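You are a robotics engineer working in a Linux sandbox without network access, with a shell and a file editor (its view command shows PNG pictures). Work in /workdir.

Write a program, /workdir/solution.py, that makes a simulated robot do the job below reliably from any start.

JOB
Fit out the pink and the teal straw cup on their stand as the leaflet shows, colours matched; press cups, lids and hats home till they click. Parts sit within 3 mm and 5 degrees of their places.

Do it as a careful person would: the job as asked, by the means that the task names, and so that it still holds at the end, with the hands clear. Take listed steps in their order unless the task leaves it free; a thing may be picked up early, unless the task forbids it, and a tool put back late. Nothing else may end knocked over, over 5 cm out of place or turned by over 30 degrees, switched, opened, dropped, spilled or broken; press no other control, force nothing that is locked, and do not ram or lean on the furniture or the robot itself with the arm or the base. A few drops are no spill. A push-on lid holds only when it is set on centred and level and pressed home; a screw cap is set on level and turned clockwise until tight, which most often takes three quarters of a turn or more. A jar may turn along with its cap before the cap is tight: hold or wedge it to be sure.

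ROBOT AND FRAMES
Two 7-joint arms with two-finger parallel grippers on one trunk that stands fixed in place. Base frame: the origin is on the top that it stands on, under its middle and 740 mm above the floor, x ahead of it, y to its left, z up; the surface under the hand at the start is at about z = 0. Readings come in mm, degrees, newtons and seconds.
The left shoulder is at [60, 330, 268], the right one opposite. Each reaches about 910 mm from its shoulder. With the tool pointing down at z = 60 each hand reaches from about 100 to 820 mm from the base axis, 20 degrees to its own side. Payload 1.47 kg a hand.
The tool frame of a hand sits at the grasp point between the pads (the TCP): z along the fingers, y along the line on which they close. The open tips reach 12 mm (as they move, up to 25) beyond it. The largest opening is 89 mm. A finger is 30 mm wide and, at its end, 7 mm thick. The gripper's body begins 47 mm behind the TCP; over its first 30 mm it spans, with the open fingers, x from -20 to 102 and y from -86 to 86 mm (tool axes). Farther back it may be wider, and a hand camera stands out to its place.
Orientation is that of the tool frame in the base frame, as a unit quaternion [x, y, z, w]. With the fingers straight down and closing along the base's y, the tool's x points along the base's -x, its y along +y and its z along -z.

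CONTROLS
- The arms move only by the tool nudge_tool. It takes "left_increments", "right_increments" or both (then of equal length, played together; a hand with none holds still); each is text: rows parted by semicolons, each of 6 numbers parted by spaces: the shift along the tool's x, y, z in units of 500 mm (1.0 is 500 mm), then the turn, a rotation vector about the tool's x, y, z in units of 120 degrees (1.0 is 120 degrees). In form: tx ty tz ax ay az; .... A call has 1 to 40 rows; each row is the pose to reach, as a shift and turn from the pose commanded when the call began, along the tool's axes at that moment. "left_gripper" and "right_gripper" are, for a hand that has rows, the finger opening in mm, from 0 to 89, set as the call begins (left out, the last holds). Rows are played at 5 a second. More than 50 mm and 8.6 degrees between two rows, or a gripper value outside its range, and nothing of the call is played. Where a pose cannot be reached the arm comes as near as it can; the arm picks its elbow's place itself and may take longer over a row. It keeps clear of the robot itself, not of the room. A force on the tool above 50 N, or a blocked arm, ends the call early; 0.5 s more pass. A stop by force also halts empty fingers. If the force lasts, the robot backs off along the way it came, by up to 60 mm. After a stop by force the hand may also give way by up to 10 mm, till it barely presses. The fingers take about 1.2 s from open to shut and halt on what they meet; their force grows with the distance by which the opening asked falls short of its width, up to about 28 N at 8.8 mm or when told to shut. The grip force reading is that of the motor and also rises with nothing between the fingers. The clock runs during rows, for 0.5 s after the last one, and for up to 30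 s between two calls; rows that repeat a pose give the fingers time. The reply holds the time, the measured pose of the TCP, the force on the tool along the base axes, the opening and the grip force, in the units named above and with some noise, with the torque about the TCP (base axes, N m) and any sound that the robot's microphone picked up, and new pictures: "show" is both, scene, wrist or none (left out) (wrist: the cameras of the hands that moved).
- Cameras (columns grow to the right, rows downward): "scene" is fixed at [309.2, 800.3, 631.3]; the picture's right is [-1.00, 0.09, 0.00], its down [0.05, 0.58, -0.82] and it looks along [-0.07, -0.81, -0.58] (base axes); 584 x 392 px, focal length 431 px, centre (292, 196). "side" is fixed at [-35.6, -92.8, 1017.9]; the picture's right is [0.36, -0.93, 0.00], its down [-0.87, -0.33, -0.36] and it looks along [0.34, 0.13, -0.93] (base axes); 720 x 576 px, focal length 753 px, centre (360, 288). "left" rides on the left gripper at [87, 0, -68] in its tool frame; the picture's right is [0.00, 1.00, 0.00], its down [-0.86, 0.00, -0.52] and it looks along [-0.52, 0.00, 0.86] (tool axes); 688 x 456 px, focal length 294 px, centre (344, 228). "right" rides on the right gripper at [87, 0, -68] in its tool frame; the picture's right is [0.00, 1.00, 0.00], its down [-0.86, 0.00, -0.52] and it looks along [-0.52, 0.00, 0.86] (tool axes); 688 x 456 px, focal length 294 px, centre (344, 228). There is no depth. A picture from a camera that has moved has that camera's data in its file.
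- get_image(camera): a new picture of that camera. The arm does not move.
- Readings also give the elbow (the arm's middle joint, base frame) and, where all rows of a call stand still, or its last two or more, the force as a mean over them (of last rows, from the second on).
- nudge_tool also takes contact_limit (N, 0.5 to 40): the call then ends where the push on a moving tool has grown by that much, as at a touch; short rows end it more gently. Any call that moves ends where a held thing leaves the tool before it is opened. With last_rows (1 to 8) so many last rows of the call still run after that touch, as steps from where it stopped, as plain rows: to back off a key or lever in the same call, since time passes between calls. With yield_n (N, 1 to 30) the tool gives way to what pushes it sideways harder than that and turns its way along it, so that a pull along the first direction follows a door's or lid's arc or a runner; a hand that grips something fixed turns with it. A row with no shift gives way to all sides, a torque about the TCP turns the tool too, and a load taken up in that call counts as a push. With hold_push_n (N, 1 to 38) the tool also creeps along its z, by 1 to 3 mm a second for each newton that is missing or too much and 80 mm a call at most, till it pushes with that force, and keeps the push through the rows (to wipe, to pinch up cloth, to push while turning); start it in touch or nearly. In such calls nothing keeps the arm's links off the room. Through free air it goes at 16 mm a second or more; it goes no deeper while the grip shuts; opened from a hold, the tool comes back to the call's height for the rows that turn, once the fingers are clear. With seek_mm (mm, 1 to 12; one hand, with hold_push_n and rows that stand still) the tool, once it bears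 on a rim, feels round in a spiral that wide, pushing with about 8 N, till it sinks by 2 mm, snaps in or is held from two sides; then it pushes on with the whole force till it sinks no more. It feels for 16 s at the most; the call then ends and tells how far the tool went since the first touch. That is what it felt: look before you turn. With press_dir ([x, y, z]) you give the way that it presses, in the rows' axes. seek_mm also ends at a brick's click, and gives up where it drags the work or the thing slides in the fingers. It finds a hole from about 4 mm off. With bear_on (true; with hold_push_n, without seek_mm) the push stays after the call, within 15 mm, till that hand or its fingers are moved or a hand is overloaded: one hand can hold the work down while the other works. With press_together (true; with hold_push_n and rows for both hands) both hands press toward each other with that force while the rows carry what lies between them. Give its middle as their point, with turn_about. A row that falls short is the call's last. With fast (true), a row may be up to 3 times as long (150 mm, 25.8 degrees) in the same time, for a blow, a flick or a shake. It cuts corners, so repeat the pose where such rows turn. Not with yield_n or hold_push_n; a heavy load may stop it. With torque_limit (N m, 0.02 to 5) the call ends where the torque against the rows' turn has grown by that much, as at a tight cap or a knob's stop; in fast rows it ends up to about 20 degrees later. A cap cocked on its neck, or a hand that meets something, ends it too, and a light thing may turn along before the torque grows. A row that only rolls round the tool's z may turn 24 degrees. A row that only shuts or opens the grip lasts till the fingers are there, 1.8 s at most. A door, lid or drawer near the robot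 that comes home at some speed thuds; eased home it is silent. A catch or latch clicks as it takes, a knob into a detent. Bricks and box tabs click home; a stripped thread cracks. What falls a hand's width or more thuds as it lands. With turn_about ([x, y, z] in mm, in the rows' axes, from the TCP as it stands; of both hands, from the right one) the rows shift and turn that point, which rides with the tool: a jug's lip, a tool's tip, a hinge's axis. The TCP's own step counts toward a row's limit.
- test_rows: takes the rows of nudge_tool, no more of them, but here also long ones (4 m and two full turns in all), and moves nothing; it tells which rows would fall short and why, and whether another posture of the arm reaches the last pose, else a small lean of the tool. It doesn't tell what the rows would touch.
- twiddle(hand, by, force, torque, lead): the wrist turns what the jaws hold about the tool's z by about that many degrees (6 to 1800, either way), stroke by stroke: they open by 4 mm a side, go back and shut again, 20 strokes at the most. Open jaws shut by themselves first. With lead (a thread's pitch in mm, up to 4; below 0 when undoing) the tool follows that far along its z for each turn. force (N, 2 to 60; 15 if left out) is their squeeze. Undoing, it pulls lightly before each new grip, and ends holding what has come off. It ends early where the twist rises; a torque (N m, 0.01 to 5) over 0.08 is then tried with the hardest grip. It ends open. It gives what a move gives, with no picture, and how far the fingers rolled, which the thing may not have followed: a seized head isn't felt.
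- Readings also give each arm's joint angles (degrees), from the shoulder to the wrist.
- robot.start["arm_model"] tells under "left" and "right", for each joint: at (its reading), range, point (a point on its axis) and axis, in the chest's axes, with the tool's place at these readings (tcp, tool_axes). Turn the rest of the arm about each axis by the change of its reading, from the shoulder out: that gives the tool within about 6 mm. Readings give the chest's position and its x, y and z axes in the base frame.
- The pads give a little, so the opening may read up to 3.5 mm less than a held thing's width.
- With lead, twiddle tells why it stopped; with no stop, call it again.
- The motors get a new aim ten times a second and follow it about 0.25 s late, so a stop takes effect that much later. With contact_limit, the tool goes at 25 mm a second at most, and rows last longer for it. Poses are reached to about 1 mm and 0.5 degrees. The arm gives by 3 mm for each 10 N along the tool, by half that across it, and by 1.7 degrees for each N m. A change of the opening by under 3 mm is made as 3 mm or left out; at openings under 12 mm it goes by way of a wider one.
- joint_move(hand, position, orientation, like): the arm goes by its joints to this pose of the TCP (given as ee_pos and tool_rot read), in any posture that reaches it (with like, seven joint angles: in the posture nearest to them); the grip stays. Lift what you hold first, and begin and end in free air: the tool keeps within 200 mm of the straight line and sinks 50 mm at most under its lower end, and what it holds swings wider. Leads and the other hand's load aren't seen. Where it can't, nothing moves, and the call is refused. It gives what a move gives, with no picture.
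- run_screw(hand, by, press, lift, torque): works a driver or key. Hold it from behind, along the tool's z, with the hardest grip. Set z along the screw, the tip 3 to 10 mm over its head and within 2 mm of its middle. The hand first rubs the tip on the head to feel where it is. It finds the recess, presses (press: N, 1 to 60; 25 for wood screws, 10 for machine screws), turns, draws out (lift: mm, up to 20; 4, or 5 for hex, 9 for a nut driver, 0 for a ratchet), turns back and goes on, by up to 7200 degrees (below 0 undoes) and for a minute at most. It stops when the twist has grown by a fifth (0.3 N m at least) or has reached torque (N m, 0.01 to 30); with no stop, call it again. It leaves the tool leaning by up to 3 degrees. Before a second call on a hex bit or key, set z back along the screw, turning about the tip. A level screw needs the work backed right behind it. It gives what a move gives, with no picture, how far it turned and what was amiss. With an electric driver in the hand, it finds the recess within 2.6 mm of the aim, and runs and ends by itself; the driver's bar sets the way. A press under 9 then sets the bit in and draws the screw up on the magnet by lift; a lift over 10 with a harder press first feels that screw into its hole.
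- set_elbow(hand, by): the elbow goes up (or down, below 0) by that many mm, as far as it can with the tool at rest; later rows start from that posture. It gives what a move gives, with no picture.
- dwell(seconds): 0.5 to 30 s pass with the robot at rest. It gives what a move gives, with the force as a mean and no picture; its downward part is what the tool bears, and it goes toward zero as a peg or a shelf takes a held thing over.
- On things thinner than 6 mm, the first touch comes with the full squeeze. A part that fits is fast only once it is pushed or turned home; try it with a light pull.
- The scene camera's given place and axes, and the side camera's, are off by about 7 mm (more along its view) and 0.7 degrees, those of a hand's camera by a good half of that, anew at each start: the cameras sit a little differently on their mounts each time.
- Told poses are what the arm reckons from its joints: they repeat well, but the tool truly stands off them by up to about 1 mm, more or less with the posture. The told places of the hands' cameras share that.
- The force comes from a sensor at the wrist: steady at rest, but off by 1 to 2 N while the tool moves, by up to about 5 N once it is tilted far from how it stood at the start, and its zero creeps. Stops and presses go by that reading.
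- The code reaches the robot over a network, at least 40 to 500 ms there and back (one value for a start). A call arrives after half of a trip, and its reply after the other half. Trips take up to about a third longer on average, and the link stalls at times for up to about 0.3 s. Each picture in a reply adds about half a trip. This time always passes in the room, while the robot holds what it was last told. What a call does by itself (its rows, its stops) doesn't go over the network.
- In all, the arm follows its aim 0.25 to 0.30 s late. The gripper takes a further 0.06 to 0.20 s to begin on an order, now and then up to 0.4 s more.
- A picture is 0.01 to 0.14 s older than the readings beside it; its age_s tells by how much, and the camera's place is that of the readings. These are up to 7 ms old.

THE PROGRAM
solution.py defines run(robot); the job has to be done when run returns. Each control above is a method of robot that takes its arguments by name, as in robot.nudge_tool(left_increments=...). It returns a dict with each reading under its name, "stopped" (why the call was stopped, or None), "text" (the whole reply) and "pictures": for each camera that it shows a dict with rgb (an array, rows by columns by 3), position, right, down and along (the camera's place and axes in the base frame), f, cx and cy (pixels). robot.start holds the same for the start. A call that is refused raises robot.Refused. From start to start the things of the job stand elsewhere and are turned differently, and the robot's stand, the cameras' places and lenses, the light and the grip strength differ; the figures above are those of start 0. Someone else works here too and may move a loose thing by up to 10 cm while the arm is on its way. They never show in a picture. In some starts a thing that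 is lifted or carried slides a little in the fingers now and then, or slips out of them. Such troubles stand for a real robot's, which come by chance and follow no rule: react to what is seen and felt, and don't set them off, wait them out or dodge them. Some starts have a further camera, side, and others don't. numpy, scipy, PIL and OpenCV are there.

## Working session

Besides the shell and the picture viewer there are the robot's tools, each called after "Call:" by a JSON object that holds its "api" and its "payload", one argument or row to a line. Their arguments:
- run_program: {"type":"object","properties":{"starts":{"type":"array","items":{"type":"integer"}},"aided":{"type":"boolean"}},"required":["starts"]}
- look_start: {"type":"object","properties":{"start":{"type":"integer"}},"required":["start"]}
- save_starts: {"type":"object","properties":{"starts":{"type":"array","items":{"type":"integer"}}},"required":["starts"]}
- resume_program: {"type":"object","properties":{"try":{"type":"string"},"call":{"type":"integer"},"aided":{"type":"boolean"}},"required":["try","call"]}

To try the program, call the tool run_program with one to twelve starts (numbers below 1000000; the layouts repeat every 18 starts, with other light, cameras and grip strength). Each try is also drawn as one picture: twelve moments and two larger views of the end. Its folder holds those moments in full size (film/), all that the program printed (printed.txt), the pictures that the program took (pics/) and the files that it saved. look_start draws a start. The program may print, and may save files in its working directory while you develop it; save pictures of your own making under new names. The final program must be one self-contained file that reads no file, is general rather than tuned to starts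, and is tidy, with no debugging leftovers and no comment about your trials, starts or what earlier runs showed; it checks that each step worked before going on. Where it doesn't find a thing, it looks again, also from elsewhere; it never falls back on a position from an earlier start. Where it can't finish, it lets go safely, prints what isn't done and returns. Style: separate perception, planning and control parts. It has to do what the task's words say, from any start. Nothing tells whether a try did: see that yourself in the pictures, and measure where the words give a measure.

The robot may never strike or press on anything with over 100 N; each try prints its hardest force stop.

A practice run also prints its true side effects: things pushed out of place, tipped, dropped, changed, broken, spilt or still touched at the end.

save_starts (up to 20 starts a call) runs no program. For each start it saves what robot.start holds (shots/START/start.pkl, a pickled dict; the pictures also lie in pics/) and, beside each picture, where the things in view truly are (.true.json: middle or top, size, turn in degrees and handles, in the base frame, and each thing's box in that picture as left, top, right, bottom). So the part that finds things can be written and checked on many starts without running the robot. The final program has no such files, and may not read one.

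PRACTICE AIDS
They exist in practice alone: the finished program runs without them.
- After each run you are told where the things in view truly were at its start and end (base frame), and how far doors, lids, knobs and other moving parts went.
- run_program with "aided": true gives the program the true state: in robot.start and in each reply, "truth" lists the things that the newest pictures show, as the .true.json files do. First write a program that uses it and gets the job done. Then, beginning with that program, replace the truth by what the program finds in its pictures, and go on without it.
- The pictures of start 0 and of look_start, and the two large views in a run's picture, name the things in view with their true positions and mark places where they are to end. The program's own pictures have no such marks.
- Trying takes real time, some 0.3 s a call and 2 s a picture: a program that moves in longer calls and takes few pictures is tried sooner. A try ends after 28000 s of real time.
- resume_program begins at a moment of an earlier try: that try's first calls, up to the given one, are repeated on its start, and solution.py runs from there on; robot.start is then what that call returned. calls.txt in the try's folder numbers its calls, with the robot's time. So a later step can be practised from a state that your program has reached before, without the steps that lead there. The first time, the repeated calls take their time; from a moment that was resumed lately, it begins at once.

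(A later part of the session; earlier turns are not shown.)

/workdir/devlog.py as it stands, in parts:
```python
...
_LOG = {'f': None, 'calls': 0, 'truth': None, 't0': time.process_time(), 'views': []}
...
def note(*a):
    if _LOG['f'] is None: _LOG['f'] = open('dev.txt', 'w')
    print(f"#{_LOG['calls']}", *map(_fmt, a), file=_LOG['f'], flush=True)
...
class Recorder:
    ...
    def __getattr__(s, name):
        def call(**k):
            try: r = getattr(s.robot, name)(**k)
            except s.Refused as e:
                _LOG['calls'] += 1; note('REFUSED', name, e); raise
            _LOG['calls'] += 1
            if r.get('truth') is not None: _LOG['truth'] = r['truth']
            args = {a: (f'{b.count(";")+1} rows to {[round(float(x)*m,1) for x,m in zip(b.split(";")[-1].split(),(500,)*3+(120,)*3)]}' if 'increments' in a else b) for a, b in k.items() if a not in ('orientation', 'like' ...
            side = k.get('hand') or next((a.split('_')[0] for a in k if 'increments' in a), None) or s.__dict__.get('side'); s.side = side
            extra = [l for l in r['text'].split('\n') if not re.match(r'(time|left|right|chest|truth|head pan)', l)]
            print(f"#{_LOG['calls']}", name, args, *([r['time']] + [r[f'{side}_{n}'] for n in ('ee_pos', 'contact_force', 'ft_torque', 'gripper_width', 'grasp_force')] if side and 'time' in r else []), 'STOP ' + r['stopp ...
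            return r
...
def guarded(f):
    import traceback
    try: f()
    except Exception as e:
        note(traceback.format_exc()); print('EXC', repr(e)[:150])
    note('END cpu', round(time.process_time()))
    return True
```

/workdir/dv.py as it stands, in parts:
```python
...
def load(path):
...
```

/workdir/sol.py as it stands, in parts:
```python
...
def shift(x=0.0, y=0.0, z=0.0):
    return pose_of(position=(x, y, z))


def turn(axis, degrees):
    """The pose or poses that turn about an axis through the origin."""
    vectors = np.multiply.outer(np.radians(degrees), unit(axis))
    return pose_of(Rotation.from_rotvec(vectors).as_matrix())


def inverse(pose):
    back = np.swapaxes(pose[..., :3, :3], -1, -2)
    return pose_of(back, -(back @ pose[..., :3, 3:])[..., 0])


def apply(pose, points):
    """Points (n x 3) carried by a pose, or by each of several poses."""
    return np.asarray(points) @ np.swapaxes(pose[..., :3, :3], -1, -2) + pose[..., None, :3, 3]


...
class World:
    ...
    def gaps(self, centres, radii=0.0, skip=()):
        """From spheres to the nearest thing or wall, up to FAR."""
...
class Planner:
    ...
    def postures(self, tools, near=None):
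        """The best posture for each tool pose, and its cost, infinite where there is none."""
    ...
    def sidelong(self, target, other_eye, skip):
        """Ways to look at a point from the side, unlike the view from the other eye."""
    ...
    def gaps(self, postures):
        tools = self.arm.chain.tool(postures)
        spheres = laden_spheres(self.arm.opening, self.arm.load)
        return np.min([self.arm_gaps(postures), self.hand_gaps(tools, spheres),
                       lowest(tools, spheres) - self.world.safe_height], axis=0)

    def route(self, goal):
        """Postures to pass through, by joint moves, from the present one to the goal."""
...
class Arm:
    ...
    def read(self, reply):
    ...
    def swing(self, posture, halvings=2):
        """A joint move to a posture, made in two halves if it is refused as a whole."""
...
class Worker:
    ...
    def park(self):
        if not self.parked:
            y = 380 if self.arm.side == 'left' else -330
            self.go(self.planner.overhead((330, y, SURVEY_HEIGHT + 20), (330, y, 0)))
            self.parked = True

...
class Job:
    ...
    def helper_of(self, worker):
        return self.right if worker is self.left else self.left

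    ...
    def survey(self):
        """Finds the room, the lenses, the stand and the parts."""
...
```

```bash
cd /workdir && grep -h REFUSED runs/*/dev.txt | cut -d' ' -f2- | sort | uniq -c; python3 -c "
import pickle
s=pickle.load(open('shots/0/start.pkl','rb'))
print(s['arm_model'])
"
```

```text
    166 REFUSED joint_move it found no way there; nothing moved
{'left': {'at': [81.94, -47.87, -44.33, 123.28, -31.42, 94.23, -133.83], 'range': [[-175.0, 175.0], [-116.0, 118.0], [-175.0, 175.0], [-3.0, 181.0], [-175.0, 175.0], [-95.0, 178.0], [-175.0, 175.0]], 'point': [[60.0, 330.0, 0.0], [60.0, 330.0, 0.0], [29.5, 545.1, 196.6], [69.4, 525.3, 224.5], [331.8, 310.8, 316.3], [331.8, 310.8, 316.3], [384.8, 256.1, 219.4]], 'axis': [[0.0, 0.0, -1.0], [0.9901, 0.1402, 0.0], [0.104, -0.7343, -0.6709], [0.6426, 0.5644, -0.5182], [-0.6917, 0.7183, -0.0754], [0.7202, 0.6937, 0.0019], [-0.0025, -0.0001, 1.0]], 'slides': [False, False, False, False, False, False, False], 'tcp': [385.2, 256.1, 69.6], 'tool_axes': [[-1.0, -0.0016, -0.0025], [-0.0016, 1.0, 0.0001], [0.0025, 0.0001, -1.0]]}, 'right': {'at': [46.32, -14.16, -7.69, 112.81, -1.9, 81.26, -140.83], 'range': [[-175.0, 175.0], [-116.0, 118.0], [-175.0, 175.0], [-3.0, 181.0], [-175.0, 175.0], [-95.0, 178.0], [-175.0, 175.0]], 'point': [[60.0, -330.0, 0.0], [60.0, -330.0, 0.0], [10.5, -381.8, 284.1], [50.4, -350.2, 296.9], [323.7, -131.0, 321.2], [323.7, -131.0, 321.2], [382.6, -83.1, 224.1]], 'axis': [[0.0, 0.0, 1.0], [-0.7232, 0.6906, 0.0], [-0.1689, -0.1769, 0.9696], [-0.627, 0.7783, 0.0327], [0.7665, 0.6239, -0.1525], [-0.6313, 0.7755, 0.0], [-0.0004, -0.0004, -1.0]], 'slides': [False, False, False, False, False, False, False], 'tcp': [382.6, -83.2, 74.3], 'tool_axes': [[-1.0, 0.0004, 0.0004], [0.0004, 1.0, -0.0004], [-0.0004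, -0.0004, -1.0]]}}
```

```bash
cd /workdir && cat xp.py | head -60; cat x1.py | head -40; cat build.sh; cat tplan.py; cat fake.py
```

```text
class Mini(Arm):
    def __init__(s, robot, side):
        s.robot, s.side, s.load = robot, side, None; s.read(robot.start); s.aim = s.pose
    def show(s, tag=''):
        r = s.reply; print(tag, r['time'], s.pose[:3,3].round(1), s.force, s.width, [l[:90] for l in r['text'].split('\n') if not l.startswith(('time','left','right','chest','head','truth'))])

def run(robot):
    a = Mini.__new__(Mini); a.robot, a.side, a.load, a.clicked = robot, 'right', None, False
    a.read(robot.start); a.aim = a.pose; a.show('start')
    a.set_fingers(62)
    T = pose_of(a.aim[:3,:3], (275.0, 116.0, 143.5))
    a.glide(moved(T, Z*25)); a.show(a.feel(T, 4))
    a.set_fingers(37); a.wait(); a.show('shut')
    for k in range(1):
        a.show(a.feel(moved(a.aim, -Z*14), 26, 2)); a.wait(); a.show()
    a.glide(moved(a.aim, Z*((a.pose-a.aim)[2,3]))); a.show('ease')
    a.set_fingers(58); a.show('open'); a.glide(moved(a.aim, Z*40)); a.show()
#!/bin/bash
# build.sh -> dev build (sol.py = solution.py, with logging); build.sh final -> solution.py without #DEV lines
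cd /workdir
if [ "$1" = final ]; then cat src/*.py | grep -v '#DEV' > solution.py; cp solution.py final.py
else cat src/*.py devlog.py > sol.py; cat sol.py "$@" > solution.py; fi
"""offline grasp planning over the truth of all layouts"""
from dv import *
from tr import truth
from fake import Fake
import sys
def world_of(i):
    T=truth(i); things=[]
    for t in T:
        x=from_truth(t)
        if x is not None:
            if t['tilt']>1: x.pose=shift(*t['centre'])@turn(Z,t['yaw'])@turn(X,t['tilt'])@shift(*-x.shape.middle)
            things.append(x)
    for c,side in ((PINK,1),(TEAL,-1)):
        st=[t for t in things if t.name=='straw' and t.colour==c][0]; ch=min([t for t in things if t.name=='charm'],key=lambda t:np.linalg.norm(t.middle-st.middle))
        d=st.middle-ch.middle; yaw=np.degrees(np.arctan2(d[1],d[0])-np.arctan2(-90*side,180))
        things.append(Thing('board',BOARDS[c],shift(*st.middle[:2],0)@turn(Z,yaw)@shift(-90,90*side),c))
    l=([t for t in T if 'leaflet' in t['name']]+[{'centre':[560,0,133],'yaw':-90}])[0]
    things.append(Thing('leaflet',LEAFLET,shift(*l['centre'])@turn(Z,wrapped(l['yaw'],90))@turn(Y,-62)@shift(-150)))
    return things
def job_of(i):
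    job=Job(Fake(i,M)); W=job.world; W.things=world_of(i); W.safe_height=125
    job.stand=[t for t in W.things if t.name=='stand'][0]; job.stacks={c:{'stand':job.stand} for c in COLOURS}
    W.right_wall=min(-485,min(t.pose[1,3] for t in W.things if t.name=='board')-300)
    for t in W.things:
        if t.name in KINDS: steady(t)
    return job
if __name__=='__main__':
  only=[a for a in sys.argv[1:] if not a.isdigit()]
  for i in [int(a) for a in sys.argv[1:] if a.isdigit()]:
    job=job_of(i); out=[]
    for kind in PARTS:
        for c in COLOURS:
            ps=[p for p in job.loose() if p.name==kind.name and p.colour in (c,None)]
            if not ps: continue
            part=job.part_for(kind,c); t0=time.time()
            if not only or kind.name in only:
              try:
                w,g,direct=job.plan_take(part,kind,c,[])
                out.append(f"{kind.name}{COLOUR_NAMES[c][0]}:{w.arm.side[0]}{'' if direct else ' REGRASP'} c{g.cost:.1f} p{degrees_between(g.hold[:3,2],-Z):.0f} {time.time()-t0:.0f}s")
              except NoWay as e: out.append(f'{kind.name}{COLOUR_NAMES[c][0]}: NOWAY {part.middle.round()} t{degrees_between(part.pose[:3,2],Z):.0f} {time.time()-t0:.0f}s')
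            part.pose=place_of(kind,c,job.stacks[c]); job.stacks[c][kind.name]=part
    print(i,' | '.join(out),flush=True)
import pickle,numpy as np,sys,time
from scipy.spatial.transform import Rotation as Rot
class Fake:
    """kinematic stand-in"""
    class Refused(Exception): pass
    def __init__(s,i,M):
        s.M=M; s.start=pickle.load(open(f'shots/{i}/start.pkl','rb')); s.ch={h:M.Chain(s.start['arm_model'][h],s.start['chest position'],h) for h in('left','right')}
        s.q={h:s.ch[h].rest.copy() for h in s.ch}; s.w={h:88.7 for h in s.ch}; s.n=0
    def reply(s):
        s.n+=1; o={'text':'','stopped':None,'time':s.n}
        for h in s.ch:
            T=s.ch[h].tool(s.q[h])[0]; o[h+'_ee_pos']=T[:3,3]; o[h+'_tool_rot']=Rot.from_matrix(T[:3,:3]).as_quat(); o[h+'_joint angles']=np.degrees(s.q[h]); o[h+'_contact_force']=[0,0,0]; o[h+'_gripper_width']=s.w[h]
        return o
    def joint_move(s,hand,position,orientation,like): s.q[hand]=np.radians(like); return s.reply()
    def dwell(s,seconds): return s.reply()
    def get_image(s,camera): return {'pictures':s.start['pictures']}
    def nudge_tool(s,**k):
        for h in s.ch:
            if h+'_increments' in k:
                T=s.ch[h].tool(s.q[h])[0]
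                for row in k[h+'_increments'].split(';'):
                    r=np.array(row.split(),float); G=T@s.M.pose_of(Rot.from_rotvec(r[3:]*120,degrees=True).as_matrix(),r[:3]*500)
                    s.q[h]=s.ch[h].solve(s.q[h][None],G[None],10)[0][0]
                s.w[h]=k.get(h+'_gripper',s.w[h])
        return s.reply()
if __name__=='__main__':
    import solution as M
    for i in sys.argv[1:]:
        t=time.time(); M.run(Fake(int(i),M)); print('==',i,time.time()-t)
```

```bash
cd /workdir && for s in 108 109 110 113 114 115 116 122; do echo "=== $s"; grep -E 'GRASP|REFUSED|TROUBLE' runs/016_start$s/dev.txt | awk '{k=$2; if (k=="REFUSED") {printf "%s ", $1} else {print ""; printf "%s ", substr($0,1,150)}}' | head -40; echo; done
```

```text
=== 108

#26 === GRASP <bootp [150.6, -158.2, 21.1] t0.0 h-0>  cost 4.6 w59.6 open78 lean 30/30 grip [19.2, -0.0, 32.8] cpu 61 
#64 === GRASP <boott [277.1, 193.4, 18.3] t12.1 h-93>  cost 3.5 w59.6 open78 lean 12/0 grip [0.0, 0.0, 33.4] cpu 79 
#102 === GRASP <cupp [280.3, -297.8, 65.8] t0.1 h-0>  cost 3.9 w53.6 open72 lean 15/15 grip [17.6, 0.0, 82.2] cpu 114 
#147 === GRASP <cupt [283.1, 405.8, 65.5] t0.0 h0>  cost 3.9 w53.6 open72 lean 15/15 grip [-22.7, -0.0, 73.9] cpu 153 
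#197 === GRASP <handlesp [367.2, -218.8, 36.1] t0.0 h74>  cost 3.3 w57.9 open76 lean 8/8 grip [11.2, 0.0, 66.8] cpu 162 
#234 === GRASP <handlest [363.4, 279.8, 40.8] t0.1 h90>  cost 3.8 w57.9 open76 lean 0/0 grip [0.0, -0.0, 67.3] cpu 174 
#271 === GRASP <lidp [260.5, -190.1, 17.9] t0.1 h0>  cost 3.2 w56.8 open75 lean 15/15 grip [-7.1, 0.0, 29.0] cpu 195 #293 #295 #297 
#297 TROUBLE Mishap('the left arm refused a move: it found no way there; nothing moved') #307 #308 #310 
#310 TROUBLE Mishap('the left arm refused a move: it found no way there; nothing moved') 
#321 === GRASP <lidp [289.9, -250.1, 18.9] t0.2 h0>  cost 3.1 w56.8 open75 lean 8/8 grip [-5.7, 0.0, 27.7] cpu 200 #344 #345 #347 
#347 TROUBLE Mishap('the left arm refused a move: it found no way there; nothing moved') #357 #358 #360 
#360 TROUBLE Mishap('the left arm refused a move: it found no way there; nothing moved') 
#371 === GRASP <lidp [290.2, -250.0, 19.0] t0.1 h-0>  cost 3.4 w56.8 open75 lean 8/8 grip [-2.3, -0.0, 27.7] cpu 206 
#423 === GRASP <lidt [272.9, 299.7, 17.0] t0.0 h-0>  cost 3.4 w56.8 open75 lean 22/22 grip [-12.5, 0.0, 28.5] cpu 217 
#460 === GRASP <strawp [365.6, -303.1, 90.5] t0.1 h0>  cost 2.4 w8 open26 lean 0/0 grip [0.0, 0.0, 157.9] cpu 230 
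#497 === GRASP <strawt [373.4, 424.0, 90.0] t0.1 h-0>  cost 2.7 w8 open26 lean 0/0 grip [0.0, 0.0, 157.9] cpu 237 
#506 TROUBLE Mishap('the straw has moved') 
#506 === GRASP <strawt [368.1, 421.8, 89.7] t0.2 h-0>  cost 1.6 w8 open26 lean 0/0 grip [0.0, 0.0, 157.9] cpu 237 
#541 === GRASP <charm [178.4, -228.8, 21.1] t0.0 h35>  cost 10.8 w37.9 open56 lean 0/0 grip [0.0, -0.0, 27.0] cpu 267 #547 #549 #551 
#551 TROUBLE Mishap('the right arm refused a move: it found no way there; nothing moved') 
#551 === GRASP <charm [178.4, -228.8, 21.1] t0.0 h35>  cost 9.9 w37.9 open56 lean 0/0 grip [0.0, -0.0, 27.0] cpu 286 #552 #554 #556 
#556 TROUBLE Mishap('the right arm refused a move: it found no way there; nothing moved') 
#556 === GRASP <charm [178.4, -228.8, 21.1] t0.0 h35>  cost 10.0 w37.9 open56 lean 0/0 grip [0.0, -0.0, 27.0] cpu 304 #557 #559 #561 
#561 TROUBLE Mishap('the right arm refused a move: it found no way there; nothing moved') 
#561 === GRASP <charm [178.4, -228.8, 21.1] t0.0 h35>  cost 10.0 w37.9 open56 lean 0/0 grip [0.0, -0.0, 27.0] cpu 322 #562 #563 #564 
#564 TROUBLE Mishap('the right arm refused a move: it found no way there; nothing moved') 
#564 === GRASP <charm [178.4, -228.8, 21.1] t0.0 h35>  cost 10.0 w37.9 open56 lean 0/0 grip [0.0, -0.0, 27.0] cpu 339 #565 #566 #567 
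#567 TROUBLE Mishap('the right arm refused a move: it found no way there; nothing moved') 
#567 === GRASP <charm [178.4, -228.8, 21.1] t0.0 h35>  cost 10.0 w37.9 open56 lean 0/0 grip [0.0, -0.0, 27.0] cpu 356 #568 #569 #570 
#570 TROUBLE Mishap('the right arm refused a move: it found no way there; nothing moved') 
#570 === GRASP <charm [178.4, -228.8, 21.1] t0.0 h35>  cost 10.0 w37.9 open56 lean 0/0 grip [0.0, -0.0, 27.0] cpu 372 #571 #572 #573 
#573 TROUBLE Mishap('the right arm refused a move: it found no way there; nothing moved') 
#573 === GRASP <charm [178.4, -228.8, 21.1] t0.0 h35>  cost 10.0 w37.9 open56 lean 0/0 grip [0.0, -0.0, 27.0] cpu 389 #574 #575 #576 
#576 TROUBLE Mishap('the right arm refused a move: it found no way there; nothing moved') 
=== 109

#25 === GRASP <bootp [243.5, -145.1, 21.3] t0.0 h-0>  cost 4.1 w59.6 open78 lean 15/15 grip [-15.0, -0.0, 33.8] cpu 59 
#60 === GRASP <boott [219.6, 193.1, 17.9] t12.9 h-95>  cost 3.7 w59.6 open78 lean 32/22 grip [16.8, 0.0, 33.2] cpu 87 
#97 === GRASP <cupp [334.1, -296.2, 66.3] t0.0 h-0>  cost 2.8 w53.6 open72 lean 0/0 grip [0.0, 0.0, 93.7] cpu 99 
#152 === GRASP <cupt [331.7, 403.4, 65.8] t0.0 h-0>  cost 2.7 w53.6 open72 lean 0/0 grip [0.0, 0.0, 93.7] cpu 112 
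#166 TROUBLE Mishap('the cup slipped out of the fingers') 
#200 === GRASP <cupt [332.6, 399.9, 65.9] t0.0 h-0>  cost 2.9 w53.6 open72 lean 0/0 grip [0.0, -0.0, 93.7] cpu 120 
#249 === GRASP <handlesp [413.7, -169.7, 41.1] t0.1 h90>  cost 3.1 w57.9 open76 lean 0/0 grip [0.0, -0.0, 68.8] cpu 125 
#289 === GRASP <handlest [409.0, 275.8, 40.8] t0.1 h89>  cost 3.4 w57.9 open76 lean 0/0 grip [0.0, -0.0, 68.8] cpu 139 
#325 === GRASP <lidp [323.6, -189.9, 18.0] t0.0 h0>  cost 3.1 w56.8 open75 lean 8/8 grip [-5.7, -0.0, 27.7] cpu 159 
#353 TROUBLE Mishap('the lid is not where it was') 
#354 === GRASP <lidp [308.4, -252.4, 17.0] t0.0 h0>  cost 3.1 w56.8 open75 lean 8/8 grip [-5.7, -0.0, 27.7] cpu 164 #376 #377 #378 
#378 TROUBLE Mishap('the left arm refused a move: it found no way there; nothing moved') #387 #389 #391 
#391 TROUBLE Mishap('the left arm refused a move: it found no way there; nothing moved') 
#403 === GRASP <lidp [330.1, -229.8, 18.5] t0.3 h-0>  cost 2.7 w56.8 open75 lean 0/0 grip [0.0, 0.0, 27.9] cpu 168 #425 #427 #428 
#428 TROUBLE Mishap('the left arm refused a move: it found no way there; nothing moved') #437 #439 #440 
#440 TROUBLE Mishap('the left arm refused a move: it found no way there; nothing moved') 
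#451 === GRASP <lidp [330.7, -229.5, 18.2] t0.2 h-0>  cost 2.8 w56.8 open75 lean 0/0 grip [0.0, -0.0, 27.9] cpu 171 
#488 === GRASP <lidt [320.3, 325.8, 16.7] t0.0 h0>  cost 3.5 w56.8 open75 lean 15/15 grip [11.1, -0.0, 29.0] cpu 185 
#533 === GRASP <strawp [421.7, -309.6, 89.9] t0.1 h-0>  cost 1.7 w8 open26 lean 0/0 grip [0.0, 0.0, 157.9] cpu 197 
#576 === GRASP <strawt [424.3, 414.8, 90.1] t0.1 h-0>  cost 2.4 w8 open26 lean 0/0 grip [0.0, 0.0, 157.9] cpu 206 
#585 TROUBLE Mishap('the straw has moved') 
#585 === GRASP <strawt [416.9, 417.6, 89.6] t0.2 h-0>  cost 1.3 w8 open26 lean 0/0 grip [0.0, 0.0, 157.9] cpu 207 
#623 === GRASP <charm [238.8, -219.9, 21.7] t0.1 h30>  cost 10.1 w37.9 open56 lean 8/8 grip [-0.5, 0.0, 25.0] cpu 238 #640 #642 
#669 === GRASP <charm [234.4, 329.7, 20.9] t0.0 h29>  cost 9.1 w37.9 open56 lean 0/0 grip [0.0, 0.0, 27.0] cpu 270 #675 #677 #679 
#679 TROUBLE Mishap('the left arm refused a move: it found no way there; nothing moved') 
#679 === GRASP <charm [234.4, 329.7, 20.9] t0.0 h29>  cost 8.3 w37.9 open56 lean 0/0 grip [0.0, 0.0, 27.0] cpu 280 #681 #683 #685 
#685 TROUBLE Mishap('the left arm refused a move: it found no way there; nothing moved') 
#685 === GRASP <charm [234.4, 329.7, 20.9] t0.0 h29>  cost 8.4 w37.9 open56 lean 0/0 grip [0.0, 0.0, 27.0] cpu 288 #686 #688 #690 
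#690 TROUBLE Mishap('the left arm refused a move: it found no way there; nothing moved') 
#690 === GRASP <charm [234.4, 329.7, 20.9] t0.0 h29>  cost 8.4 w37.9 open56 lean 0/0 grip [0.0, 0.0, 27.0] cpu 297 #691 #693 #694 
#694 TROUBLE Mishap('the left arm refused a move: it found no way there; nothing moved') 
#694 === GRASP <charm [234.4, 329.7, 20.9] t0.0 h29>  cost 8.4 w37.9 open56 lean 0/0 grip [0.0, 0.0, 27.0] cpu 305 #695 #696 #698 
#698 TROUBLE Mishap('the left arm refused a move: it found no way there; nothing moved') 
#698 === GRASP <charm [234.4, 329.7, 20.9] t0.0 h29>  cost 8.4 w37.9 open56 lean 0/0 grip [0.0, 0.0, 27.0] cpu 314 #699 #700 #702 
#702 TROUBLE Mishap('the left arm refused a move: it found no way there; nothing moved') 
#702 === GRASP <charm [234.4, 329.7, 20.9] t0.0 h29>  cost 8.4 w37.9 open56 lean 0/0 grip [0.0, 0.0, 27.0] cpu 323 #703 #704 #706 
#706 TROUBLE Mishap('the left arm refused a move: it found no way there; nothing moved') 
#706 === GRASP <charm [234.4, 329.7, 20.9] t0.0 h29>  cost 8.4 w37.9 open56 lean 0/0 grip [0.0, 0.0, 27.0] cpu 331 #707 #708 #710 
#710 TROUBLE Mishap('the left arm refused a move: it found no way there; nothing moved') 
=== 110

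#27 === GRASP <bootp [224.5, -190.1, 19.8] t16.0 h93>  cost 4.2 w59.6 open78 lean 24/15 grip [-15.0, -0.0, 33.8] cpu 58 
#62 === GRASP <boott [207.6, 170.2, 20.3] t0.0 h0>  cost 3.9 w59.6 open78 lean 30/30 grip [19.2, 0.0, 32.8] cpu 78 
#99 === GRASP <cupp [298.3, -392.9, 33.3] t90.0 h178>  cost 8.9 w53.6 open72 lean 21/75 grip [-54.7, 0.0, 29.6] cpu 102 
#124 TROUBLE Mishap('the cup is not where it was') 
#124 === GRASP <cupp [298.4, -354.3, 34.2] t90.0 h178>  cost 9.4 w53.6 open72 lean 15/75 grip [-54.7, -0.0, 29.6] cpu 130 #141 #144 
#183 === GRASP <cupt [239.3, 327.2, 34.1] t91.2 h16>  cost 11.2 w53.6 open72 lean 22/75 grip [69.7, -0.0, 34.1] cpu 168 #200 
#242 === GRASP <handlesp [412.9, -270.0, 41.1] t0.1 h90>  cost 3.2 w57.9 open76 lean 0/0 grip [0.0, -0.0, 68.8] cpu 177 
#279 === GRASP <handlest [379.7, 177.4, 40.4] t0.1 h84>  cost 3.6 w57.9 open76 lean 0/0 grip [0.0, -0.0, 68.8] cpu 184 
#318 === GRASP <lidp [323.4, -290.4, 17.5] t0.1 h-0>  cost 3.4 w56.8 open75 lean 22/22 grip [12.5, 0.0, 28.5] cpu 208 
#356 === GRASP <lidt [290.9, 207.8, 16.2] t0.0 h0>  cost 3.3 w56.8 open75 lean 15/15 grip [11.1, 0.0, 29.0] cpu 217 
#397 === GRASP <strawp [421.7, -410.9, 90.1] t0.1 h0>  cost 2.4 w8 open26 lean 0/0 grip [0.0, 0.0, 157.9] cpu 222 
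#439 === GRASP <strawt [400.2, 326.9, 89.6] t0.2 h-0>  cost 2.6 w8 open26 lean 0/0 grip [0.0, 0.0, 157.9] cpu 228 
#483 === GRASP <charm [236.7, -319.4, 20.8] t0.0 h35>  cost 9.4 w37.9 open56 lean 0/0 grip [0.0, -0.0, 27.0] cpu 253 #489 #491 #493 
#493 TROUBLE Mishap('the right arm refused a move: it found no way there; nothing moved') 
#493 === GRASP <charm [236.7, -319.4, 20.8] t0.0 h35>  cost 8.5 w37.9 open56 lean 0/0 grip [0.0, -0.0, 27.0] cpu 262 #494 #496 #498 
#498 TROUBLE Mishap('the right arm refused a move: it found no way there; nothing moved') 
#498 === GRASP <charm [236.7, -319.4, 20.8] t0.0 h35>  cost 8.5 w37.9 open56 lean 0/0 grip [0.0, -0.0, 27.0] cpu 274 #499 #501 #503 
#503 TROUBLE Mishap('the right arm refused a move: it found no way there; nothing moved') 
#503 === GRASP <charm [236.7, -319.4, 20.8] t0.0 h35>  cost 8.5 w37.9 open56 lean 0/0 grip [0.0, -0.0, 27.0] cpu 285 #504 #506 #507 
#507 TROUBLE Mishap('the right arm refused a move: it found no way there; nothing moved') 
#507 === GRASP <charm [236.7, -319.4, 20.8] t0.0 h35>  cost 8.5 w37.9 open56 lean 0/0 grip [0.0, -0.0, 27.0] cpu 296 #508 #509 #511 
#511 TROUBLE Mishap('the right arm refused a move: it found no way there; nothing moved') 
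#511 === GRASP <charm [236.7, -319.4, 20.8] t0.0 h35>  cost 8.5 w37.9 open56 lean 0/0 grip [0.0, -0.0, 27.0] cpu 308 #512 #513 #514 
#514 TROUBLE Mishap('the right arm refused a move: it found no way there; nothing moved') 
#514 === GRASP <charm [236.7, -319.4, 20.8] t0.0 h35>  cost 8.5 w37.9 open56 lean 0/0 grip [0.0, -0.0, 27.0] cpu 319 #515 #516 #517 
#517 TROUBLE Mishap('the right arm refused a move: it found no way there; nothing moved') 
#517 === GRASP <charm [236.7, -319.4, 20.8] t0.0 h35>  cost 8.5 w37.9 open56 lean 0/0 grip [0.0, -0.0, 27.0] cpu 331 #518 #519 #520 
#520 TROUBLE Mishap('the right arm refused a move: it found no way there; nothing moved') 
=== 113

#82 === GRASP <bootp [228.5, -106.3, 20.7] t0.0 h0>  cost 4.4 w59.6 open78 lean 22/22 grip [16.8, 0.0, 33.2] cpu 78 
#117 === GRASP <boott [217.2, 454.1, 19.9] t0.2 h0>  cost 3.9 w59.6 open78 lean 30/30 grip [19.2, 0.0, 32.8] cpu 106 
#155 === GRASP <cupp [307.2, -250.1, 35.2] t88.9 h-175>  cost 8.0 w53.6 open72 lean 41/60 grip [47.5, 0.0, 43.8] cpu 130 
#176 TROUBLE Mishap('the cup is not where it was') 
#176 === GRASP <cupp [313.6, -295.4, 34.8] t90.0 h-174>  cost 9.5 w53.6 open72 lean 33/75 grip [-54.9, -0.0, 29.2] cpu 156 
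#232 === GRASP <cupt [304.0, 399.7, 33.3] t91.4 h88>  cost 5.5 w53.6 open72 lean 46/45 grip [36.2, -0.0, 53.3] cpu 191 
#286 === GRASP <handlesp [410.7, -161.0, 41.1] t0.1 h85>  cost 3.2 w57.9 open76 lean 8/8 grip [7.2, -0.0, 66.8] cpu 196 
#322 === GRASP <handlest [414.8, 331.4, 40.3] t0.1 h91>  cost 3.5 w57.9 open76 lean 0/0 grip [0.0, -0.0, 68.8] cpu 203 
#361 === GRASP <lidp [336.2, -160.8, 18.0] t0.1 h-0>  cost 2.9 w56.8 open75 lean 8/8 grip [-1.7, 0.0, 27.7] cpu 220 
#412 === GRASP <lidt [243.1, 269.2, 16.8] t0.1 h-0>  cost 3.9 w56.8 open75 lean 30/30 grip [14.0, -0.0, 27.8] cpu 232 
#450 === GRASP <strawp [400.8, -305.1, 90.1] t0.1 h-0>  cost 2.7 w8 open26 lean 0/0 grip [0.0, 0.0, 157.9] cpu 238 
#487 === GRASP <strawt [419.2, 472.6, 89.8] t0.1 h-0>  cost 2.8 w8 open26 lean 0/0 grip [0.0, -0.0, 157.9] cpu 245 
#528 === GRASP <charm [231.3, -194.3, 21.2] t0.1 h25>  cost 9.8 w37.9 open56 lean 8/8 grip [0.5, -0.0, 25.0] cpu 277 
#565 === GRASP <charm [238.3, 380.5, 20.4] t0.0 h31>  cost 10.3 w37.9 open56 lean 8/8 grip [0.5, -0.0, 25.0] cpu 303 #571 #573 #575 
#575 TROUBLE Mishap('the left arm refused a move: it found no way there; nothing moved') 
#575 === GRASP <charm [238.3, 380.5, 20.4] t0.0 h31>  cost 9.4 w37.9 open56 lean 8/8 grip [0.5, -0.0, 25.0] cpu 322 #576 #578 #580 
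#580 TROUBLE Mishap('the left arm refused a move: it found no way there; nothing moved') 
#580 === GRASP <charm [238.3, 380.5, 20.4] t0.0 h31>  cost 9.5 w37.9 open56 lean 8/8 grip [0.5, -0.0, 25.0] cpu 341 #581 #583 #585 
#585 TROUBLE Mishap('the left arm refused a move: it found no way there; nothing moved') 
#585 === GRASP <charm [238.3, 380.5, 20.4] t0.0 h31>  cost 9.5 w37.9 open56 lean 8/8 grip [0.5, -0.0, 25.0] cpu 358 #586 #588 #590 
#590 TROUBLE Mishap('the left arm refused a move: it found no way there; nothing moved') 
#590 === GRASP <charm [238.3, 380.5, 20.4] t0.0 h31>  cost 9.5 w37.9 open56 lean 8/8 grip [0.5, -0.0, 25.0] cpu 375 #591 #592 #594 
#594 TROUBLE Mishap('the left arm refused a move: it found no way there; nothing moved') 
#594 === GRASP <charm [238.3, 380.5, 20.4] t0.0 h31>  cost 9.5 w37.9 open56 lean 8/8 grip [0.5, -0.0, 25.0] cpu 392 #595 #597 #598 
#598 TROUBLE Mishap('the left arm refused a move: it found no way there; nothing moved') 
#598 === GRASP <charm [238.3, 380.5, 20.4] t0.0 h31>  cost 9.5 w37.9 open56 lean 8/8 grip [0.5, -0.0, 25.0] cpu 411 #599 #600 #602 
#602 TROUBLE Mishap('the left arm refused a move: it found no way there; nothing moved') 
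#602 === GRASP <charm [238.3, 380.5, 20.4] t0.0 h31>  cost 9.6 w37.9 open56 lean 8/8 grip [0.5, -0.0, 25.0] cpu 429 #603 #605 #607 
#607 TROUBLE Mishap('the left arm refused a move: it found no way there; nothing moved') 
=== 114

#26 === GRASP <bootp [243.1, -195.0, 21.2] t0.0 h-0>  cost 4.2 w59.6 open78 lean 22/22 grip [16.8, -0.0, 33.2] cpu 60 
#61 === GRASP <boott [258.0, 152.4, 19.0] t14.8 h-88>  cost 2.8 w59.6 open78 lean 15/0 grip [0.0, -0.0, 33.4] cpu 74 
#99 === GRASP <cupp [332.6, -347.5, 65.9] t0.2 h0>  cost 2.6 w53.6 open72 lean 0/0 grip [0.0, -0.0, 93.7] cpu 87 
#155 === GRASP <cupt [286.9, 336.5, 34.2] t90.0 h-159>  cost 7.5 w53.6 open72 lean 21/75 grip [69.7, 0.0, 34.1] cpu 115 
#207 === GRASP <handlesp [413.5, -218.8, 40.9] t0.0 h90>  cost 3.0 w57.9 open76 lean 0/0 grip [0.0, -0.0, 68.8] cpu 119 
#242 === GRASP <handlest [378.6, 161.5, 31.4] t5.2 h17>  cost 2.4 w57.9 open76 lean 5/0 grip [0.0, -0.0, 67.3] cpu 130 
#277 === GRASP <lidp [331.8, -217.6, 17.6] t0.1 h0>  cost 3.1 w56.8 open75 lean 0/0 grip [0.0, -0.0, 27.9] cpu 149 
#314 === GRASP <lidt [297.7, 257.3, 16.9] t0.0 h0>  cost 3.3 w56.8 open75 lean 8/8 grip [5.7, 0.0, 27.7] cpu 159 
#354 === GRASP <strawp [418.7, -360.4, 90.0] t0.3 h0>  cost 2.3 w8 open26 lean 0/0 grip [0.0, 0.0, 157.9] cpu 172 
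#394 === GRASP <strawt [382.5, 384.7, 90.1] t0.1 h0>  cost 2.7 w8 open26 lean 0/0 grip [0.0, 0.0, 157.9] cpu 180 
#432 === GRASP <charm [236.9, -268.8, 21.1] t0.1 h30>  cost 9.7 w37.9 open56 lean 8/8 grip [0.5, -0.0, 25.0] cpu 207 #452 #454 
#480 === GRASP <charm [210.7, 279.6, 20.8] t0.1 h35>  cost 10.7 w37.9 open56 lean 8/8 grip [-0.5, 0.0, 25.0] cpu 241 #497 #499 
#550 === GRASP <hatp [404.8, -314.1, 14.6] t106.1 h-70>  cost 8.2 w19 open37 lean 31/75 grip [-5.0, -0.0, 22.8] cpu 260 
#593 === GRASP <hatt [396.7, 332.0, 14.3] t106.6 h-104>  cost 6.5 w19 open37 lean 47/60 grip [8.3, 0.0, 23.5] cpu 277 
=== 115

#25 === GRASP <bootp [182.3, -135.9, 21.1] t0.0 h-0>  cost 4.5 w59.6 open78 lean 22/22 grip [16.8, -0.0, 33.2] cpu 60 
#60 === GRASP <boott [192.7, 255.9, 20.7] t0.0 h0>  cost 4.9 w59.6 open78 lean 30/30 grip [19.2, -0.0, 32.8] cpu 91 
#98 === GRASP <cupp [298.6, -299.3, 65.6] t0.0 h-0>  cost 3.6 w53.6 open72 lean 0/0 grip [0.0, 0.0, 93.7] cpu 110 
#149 === GRASP <cupt [279.8, 377.1, 34.0] t88.9 h-38>  cost 5.6 w53.6 open66 lean 29/60 grip [47.5, -0.0, 34.8] cpu 131 
#176 TROUBLE Mishap('the cup is not where it was') 
#176 === GRASP <cupt [270.0, 364.7, 33.9] t90.0 h-37>  cost 5.2 w53.6 open72 lean 30/60 grip [43.5, -0.0, 34.8] cpu 147 
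#226 === GRASP <handlesp [376.3, -169.4, 41.0] t0.1 h91>  cost 3.7 w57.9 open76 lean 0/0 grip [0.0, -0.0, 68.8] cpu 152 
#261 === GRASP <handlest [364.0, 279.5, 40.3] t0.1 h90>  cost 4.4 w57.9 open76 lean 0/0 grip [0.0, -0.0, 69.8] cpu 159 
#296 === GRASP <lidp [286.2, -190.8, 17.7] t0.0 h-0>  cost 3.3 w56.8 open75 lean 8/8 grip [5.7, -0.0, 27.7] cpu 180 #318 #320 #322 
#322 TROUBLE Mishap('the left arm refused a move: it found no way there; nothing moved') #332 #334 #336 
#336 TROUBLE Mishap('the left arm refused a move: it found no way there; nothing moved') 
#348 === GRASP <lidp [315.4, -249.9, 17.6] t0.1 h0>  cost 2.7 w56.8 open75 lean 8/8 grip [-5.7, -0.0, 27.7] cpu 185 
#374 TROUBLE Mishap('the lid is not where it was') 
#375 === GRASP <lidp [303.9, -159.8, 15.4] t0.0 h0>  cost 3.2 w56.8 open75 lean 8/8 grip [5.7, 0.0, 27.7] cpu 190 #395 #397 #399 
#399 TROUBLE Mishap('the left arm refused a move: it found no way there; nothing moved') #409 #411 #413 
#413 TROUBLE Mishap('the left arm refused a move: it found no way there; nothing moved') 
#425 === GRASP <lidp [314.9, -255.1, 17.8] t0.2 h0>  cost 2.8 w56.8 open75 lean 8/8 grip [-5.7, 0.0, 27.7] cpu 194 #446 #448 #450 
#450 TROUBLE Mishap('the left arm refused a move: it found no way there; nothing moved') 
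=== 116

#25 === GRASP <bootp [209.0, -252.5, 20.5] t0.0 h-0>  cost 4.8 w59.6 open78 lean 30/30 grip [19.2, 0.0, 32.8] cpu 60 
#60 === GRASP <boott [196.1, 132.4, 18.9] t15.7 h180>  cost 4.4 w59.6 open78 lean 18/30 grip [19.2, -0.0, 32.8] cpu 83 
#99 === GRASP <cupp [293.8, -362.9, 35.3] t89.0 h-44>  cost 6.6 w53.6 open72 lean 32/60 grip [-47.5, -0.0, 43.8] cpu 103 
#122 TROUBLE Mishap('the cup is not where it was') 
#122 === GRASP <cupp [312.5, -319.5, 34.5] t90.0 h-45>  cost 6.8 w53.6 open72 lean 47/45 grip [36.2, -0.0, 54.7] cpu 128 #139 #141 #144 
#239 TROUBLE Mishap('the cup does not go in') 
#330 TROUBLE Mishap('the cup does not go in') 
#342 === GRASP <cupp [299.8, -345.2, 83.1] t0.2 h-0>  cost 3.3 w53.6 open72 lean 0/0 grip [0.0, -0.0, 93.7] cpu 144 
#406 === GRASP <cupt [360.3, 305.8, 32.9] t89.2 h-100>  cost 5.5 w53.6 open72 lean 44/45 grip [44.1, -0.0, 56.1] cpu 181 
#457 === GRASP <handlesp [379.0, -274.5, 40.9] t0.1 h91>  cost 3.3 w57.9 open76 lean 0/0 grip [0.0, -0.0, 68.8] cpu 189 
#549 TROUBLE Mishap('the handles does not go in') 
#623 TROUBLE Mishap('the handles does not go in') 
#634 === GRASP <handlesp [380.5, -275.0, 40.6] t0.1 h46>  cost 3.2 w57.9 open76 lean 0/0 grip [0.0, -0.0, 68.8] cpu 214 
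#721 TROUBLE Mishap('the handles does not go in') 
#795 TROUBLE Mishap('the handles does not go in') 
#806 === GRASP <handlesp [380.2, -275.4, 40.6] t0.1 h61>  cost 4.5 w57.9 open76 lean 0/0 grip [0.0, 0.0, 68.8] cpu 244 
#899 TROUBLE Mishap('the handles does not go in') 
#979 TROUBLE Mishap('the handles does not go in') 
=== 122

#26 === GRASP <bootp [179.1, -185.0, 19.2] t13.2 h98>  cost 5.1 w59.6 open78 lean 33/30 grip [-19.2, -0.0, 32.8] cpu 61 
#61 === GRASP <boott [201.6, 130.5, 20.1] t0.0 h0>  cost 3.5 w59.6 open78 lean 22/22 grip [16.8, 0.0, 33.2] cpu 77 
#98 === GRASP <cupp [277.1, -389.5, 64.9] t0.0 h0>  cost 3.8 w53.6 open72 lean 22/22 grip [36.5, -0.0, 79.6] cpu 111 
#161 === GRASP <cupt [296.4, 300.9, 65.2] t0.2 h-0>  cost 4.3 w53.6 open72 lean 0/0 grip [0.0, 0.0, 82.5] cpu 155 
#211 === GRASP <handlesp [352.1, -262.0, 41.1] t0.1 h93>  cost 3.9 w57.9 open76 lean 8/8 grip [-7.2, -0.0, 66.8] cpu 165 #233 #235 #237 
#237 TROUBLE Mishap('the left arm refused a move: it found no way there; nothing moved') 
#265 === GRASP <handlest [379.0, 172.5, 40.0] t0.1 h91>  cost 3.8 w57.9 open76 lean 0/0 grip [0.0, -0.0, 68.8] cpu 200 
#300 === GRASP <lidp [271.2, -255.7, 17.5] t0.0 h0>  cost 3.6 w56.8 open75 lean 22/22 grip [12.5, 0.0, 28.5] cpu 221 #322 #324 #326 
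#326 TROUBLE Mishap('the left arm refused a move: it found no way there; nothing moved') #335 #337 #338 
#338 TROUBLE Mishap('the left arm refused a move: it found no way there; nothing moved') 
#350 === GRASP <lidp [270.0, -325.0, 17.4] t0.2 h-0>  cost 3.3 w56.8 open75 lean 15/15 grip [7.1, -0.0, 29.0] cpu 227 #372 #373 #374 
#374 TROUBLE Mishap('the left arm refused a move: it found no way there; nothing moved') #383 #385 #386 
#386 TROUBLE Mishap('the left arm refused a move: it found no way there; nothing moved') 
#398 === GRASP <lidp [270.1, -324.7, 17.2] t0.2 h-0>  cost 3.8 w56.8 open75 lean 22/22 grip [-12.5, -0.0, 28.5] cpu 236 
#438 === GRASP <lidt [296.7, 190.7, 16.3] t0.1 h-0>  cost 3.3 w56.8 open75 lean 8/8 grip [-5.7, -0.0, 27.7] cpu 247 
#479 === GRASP <strawp [363.9, -402.1, 90.3] t0.1 h-0>  cost 2.9 w8 open26 lean 0/0 grip [0.0, 0.0, 157.9] cpu 265 
#517 === GRASP <strawt [388.4, 317.5, 89.5] t0.2 h-0>  cost 1.9 w8 open26 lean 0/0 grip [0.0, 0.0, 157.9] cpu 271 
#526 TROUBLE Mishap('the straw has moved') 
#526 === GRASP <strawt [382.0, 313.5, 89.1] t0.3 h-0>  cost 1.6 w8 open26 lean 0/0 grip [0.0, 0.0, 157.9] cpu 272 
#562 === GRASP <charm [179.1, -318.6, 21.2] t0.1 h32>  cost 14.4 w41.8 open60 lean 45/45 grip [13.8, 0.0, 24.5] cpu 303 
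#603 === GRASP <charm [201.6, 220.6, 20.6] t0.1 h31>  cost 10.0 w37.9 open56 lean 8/8 grip [-0.5, 0.0, 25.0] cpu 336 #621 #623 
#647 === GRASP <hatp [332.7, -395.2, 14.6] t107.1 h167>  cost 6.2 w19 open37 lean 32/75 grip [8.0, -0.0, 21.8] cpu 357 
#673 TROUBLE Mishap('the hat is not where it was') 
#673 === GRASP <hatp [332.9, -395.0, 14.5] t107.3 h167>  cost 6.3 w19 open37 lean 32/75 grip [8.0, -0.0, 21.8] cpu 361 
#699 TROUBLE Mishap('the hat is not where it was') 
#700 === GRASP <hatp [332.6, -396.1, 14.6] t108.3 h161>  cost 6.4 w19 open37 lean 33/75 grip [8.0, -0.0, 21.8] cpu 366 
#724 TROUBLE Mishap('the hat is not where it was') 
#724 === GRASP <hatp [333.1, -395.4, 14.6] t107.2 h166>  cost 6.3 w19 open37 lean 32/75 grip [8.0, -0.0, 21.8] cpu 370 
#749 TROUBLE Mishap('the hat is not where it was') 
#750 === GRASP <hatp [332.5, -395.7, 14.6] t108.3 h163>  cost 6.3 w19 open37 lean 33/75 grip [8.0, -0.0, 21.8] cpu 375 
#775 TROUBLE Mishap('the hat is not where it was') 
#775 === GRASP <hatp [332.7, -395.2, 14.5] t107.4 h165>  cost 6.3 w19 open37 lean 32/75 grip [8.0, -0.0, 21.8] cpu 380 
#800 TROUBLE Mishap('the hat is not where it was') 
#801 === GRASP <hatp [332.6, -395.6, 14.5] t107.4 h163>  cost 6.4 w19 open37 lean 32/75 grip [8.0, -0.0, 21.8] cpu 385 
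#825 TROUBLE Mishap('the hat is not where it was') 
#825 === GRASP <hatp [332.8, -395.1, 14.5] t107.0 h166>  cost 6.3 w19 open37 lean 32/75 grip [8.0, -0.0, 21.8] cpu 389 
#850 TROUBLE Mishap('the hat is not where it was') 
```

```bash
cd /workdir && python3 - <<'E'
import re
s=open('devlog.py').read()
s=s.replace("""_LOG['calls'] += 1; note('REFUSED', name, e); raise""","""_LOG['calls'] += 1; note('REFUSED', name, k.get('hand'), np.round(k.get('position', 0)), np.round(k.get('like', 0)), 'from', s.__dict__.get('last', {}).get(f"{k.get('hand')}_joint angles"), str(e)[:30]); raise""")
s=s.replace("""            _LOG['calls'] += 1
            if r.get""","""            _LOG['calls'] += 1
            if 'left_joint angles' in r: s.last = r
            if r.get""")
s=s.replace("""('ee_pos', 'contact_force', 'ft_torque', 'gripper_width', 'grasp_force')]""","""('ee_pos', 'contact_force', 'ft_torque', 'gripper_width', 'grasp_force') + (('joint angles',) if name == 'joint_move' else ())]""")
open('devlog.py','w').write(s)
E
cat > x2.py <<'E'

def probe(job, robot):
    import pickle
    job.survey()
    rng = np.random.default_rng(robot.start['left_ee_pos'][0].__hash__() % 1000)
    data = []
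    for w in (job.right, job.left):
        job.helper_of(w).park()
        arm, pl = w.arm, w.planner
        sh = arm.chain.points[0]
        for n in range(90):
            if n % 2:
                a = rng.uniform(-.6, 1.2) * -np.sign(sh[1]); r = rng.uniform(140, 210)
                tool = shift(sh[0] + r * np.cos(a), sh[1] + r * np.sin(a), rng.uniform(170, 230)) @ turn(Z, rng.uniform(0, 360)) @ turn(Y, 180 + rng.choice([0, 0, 8, -8, 20]))
                ps, cs = pl.postures(tool[None])
                if not np.isfinite(cs[0]): continue
                goal = ps[0]
            else:
                tgt = apply(job.stand.pose, [(rng.choice([-68, 68]), 0, 140)])[0]
                ways = list(islice(pl.sidelong(tgt, tgt + [80 * rng.normal(), 80 * rng.normal(), 100], ()), 4))
                if not ways: continue
                goal = ways[rng.integers(len(ways))].posture
            if pl.gaps(goal[None])[0] < 5: continue
            try: route = pl.route(goal)
            except NoWay: continue
            for q in route:
                before = arm.posture
                try: arm.swing(q, 0); ok = True
                except Mishap: ok = False
                why = ''
                if not ok:
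                    steps = inverse(arm.aim) @ arm.chain.tool(q)
                    rows = np.c_[steps[:, :3, 3] / 500, Rotation.from_matrix(steps[:, :3, :3]).as_rotvec(degrees=True) / 120]
                    try: why = robot.test_rows(**{arm.side + '_increments': ' '.join(f'{x:.5f}' for x in rows[0])})['text']
                    except robot.Refused as e: why = str(e)
                    note('WHY', n % 2, why[:300])
                data.append(dict(side=arm.side, start=before, goal=q, ok=ok, got=arm.posture, other=w.other.posture, kind=n % 2, why=why))
                if not ok: break
            pickle.dump(data, open('probe.pkl', 'wb'))
        w.parked = False

def run(robot):
    robot = Recorder(robot)
    guarded(lambda: probe(Job(robot), robot))
E
./build.sh x2.py
```

```text
(no output)
```

Call:
{"api": "run_program", "payload": {
  "starts": [108,115]
}}

```text
start 108: the program ran to its end; ended at 614 s after 223 calls; force stops 0; side effects: none; picture: runs/017_start108/film.png
truly, at the start (base frame, mm): white cup stand middle [231.0, 64.0, 13.0], turned 9.0 degrees; pink cup boot middle [151.0, -158.0, 21.0], turned -108.0 degrees; pink handle ring middle [367.0, -218.0, 35.0], turned 74.0 degrees; pink straw middle [365.0, -302.0, 91.0], turned -85.0 degrees; snowflake charm middle [178.0, -229.0, 21.0], turned -85.0 degrees; teal cup boot middle [277.0, 193.0, 19.0], turned -17.0 degrees; teal handle ring middle [363.0, 280.0, 40.0], turned -90.0 degrees; teal straw middle [368.0, 420.0, 91.0], turned -90.0 degrees; snowflake charm middle [188.0, 330.0, 21.0], turned -90.0 degrees; pink glitter cup middle [280.0, -295.0, 66.0], turned -85.0 degrees; pink cup lid middle [260.0, -191.0, 17.0], turned -85.0 degrees; pink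 straw hat middle [200.0, -284.0, 16.0], turned 16.0 degrees; teal glitter cup middle [283.0, 405.0, 66.0], turned -90.0 degrees; teal cup lid middle [273.0, 300.0, 17.0], turned -90.0 degrees; teal straw hat middle [225.0, 377.0, 15.0], turned 155.0 degrees; leaflet middle [528.0, 26.0, 133.0], turned -90.0 degrees
truly, at the end (base frame, mm): white cup stand middle [231.0, 64.0, 13.0], turned 9.0 degrees; pink cup boot middle [151.0, -158.0, 21.0], turned -108.0 degrees; pink handle ring middle [367.0, -218.0, 35.0], turned 74.0 degrees; pink straw middle [365.0, -302.0, 91.0], turned -85.0 degrees; snowflake charm middle [178.0, -229.0, 21.0], turned -85.0 degrees; teal cup boot middle [277.0, 193.0, 19.0], turned -17.0 degrees; teal handle ring middle [363.0, 280.0, 40.0], turned -90.0 degrees; teal straw middle [368.0, 420.0, 91.0], turned -90.0 degrees; snowflake charm middle [188.0, 330.0, 21.0], turned -90.0 degrees; pink glitter cup middle [280.0, -295.0, 66.0], turned -85.0 degrees; pink cup lid middle [260.0, -191.0, 17.0], turned -85.0 degrees; pink straw hat middle [200.0, -284.0, 16.0], turned 16.0 degrees; teal glitter cup middle [283.0, 405.0, 66.0], turned -90.0 degrees; teal cup lid middle [273.0, 300.0, 17.0], turned -90.0 degrees; teal straw hat middle [225.0, 377.0, 15.0], turned 155.0 degrees; teal parts board middle [278.0, 330.0, 32.0], turned -90.0 degrees

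start 115: the program ran to its end; ended at 635 s after 230 calls; force stops 0; side effects: none; picture: runs/017_start115/film.png
truly, at the start (base frame, mm): white cup stand middle [231.0, 37.0, 13.0], turned -161.0 degrees; pink cup boot middle [183.0, -136.0, 21.0], turned 11.0 degrees; pink handle ring middle [376.0, -170.0, 40.0], turned -89.0 degrees; pink straw middle [383.0, -310.0, 91.0], turned -89.0 degrees; snowflake charm middle [202.0, -222.0, 21.0], turned -89.0 degrees; teal cup boot middle [193.0, 255.0, 21.0], turned -90.0 degrees; teal handle ring middle [363.0, 280.0, 40.0], turned -90.0 degrees; teal straw middle [368.0, 420.0, 91.0], turned -90.0 degrees; snowflake charm middle [188.0, 330.0, 21.0], turned -90.0 degrees; pink glitter cup middle [297.0, -296.0, 66.0], turned -89.0 degrees; pink cup lid middle [286.0, -191.0, 17.0], turned -89.0 degrees; pink straw hat middle [242.0, -274.0, 16.0], turned 91.0 degrees; teal glitter cup middle [279.0, 378.0, 35.0], turned -54.0 degrees; teal cup lid middle [273.0, 300.0, 17.0], turned -90.0 degrees; teal straw hat middle [144.0, 406.0, 7.0], turned 138.0 degrees; leaflet middle [553.0, -3.0, 133.0], turned -88.0 degrees
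truly, at the end (base frame, mm): white cup stand middle [231.0, 37.0, 13.0], turned -161.0 degrees; pink cup boot middle [183.0, -136.0, 21.0], turned 11.0 degrees; pink handle ring middle [376.0, -170.0, 40.0], turned -89.0 degrees; pink straw middle [383.0, -310.0, 91.0], turned -89.0 degrees; snowflake charm middle [202.0, -222.0, 21.0], turned -89.0 degrees; teal cup boot middle [193.0, 255.0, 21.0], turned -90.0 degrees; teal handle ring middle [363.0, 280.0, 40.0], turned -90.0 degrees; teal straw middle [368.0, 420.0, 91.0], turned -90.0 degrees; snowflake charm middle [188.0, 330.0, 21.0], turned -90.0 degrees; pink glitter cup middle [297.0, -296.0, 66.0], turned -89.0 degrees; pink cup lid middle [286.0, -191.0, 17.0], turned -89.0 degrees; pink straw hat middle [242.0, -274.0, 16.0], turned 91.0 degrees; teal glitter cup middle [279.0, 378.0, 35.0], turned -54.0 degrees; teal cup lid middle [273.0, 300.0, 17.0], turned -90.0 degrees; teal straw hat middle [144.0, 406.0, 7.0], turned 138.0 degrees; teal parts board middle [278.0, 330.0, 32.0], turned -90.0 degrees
```

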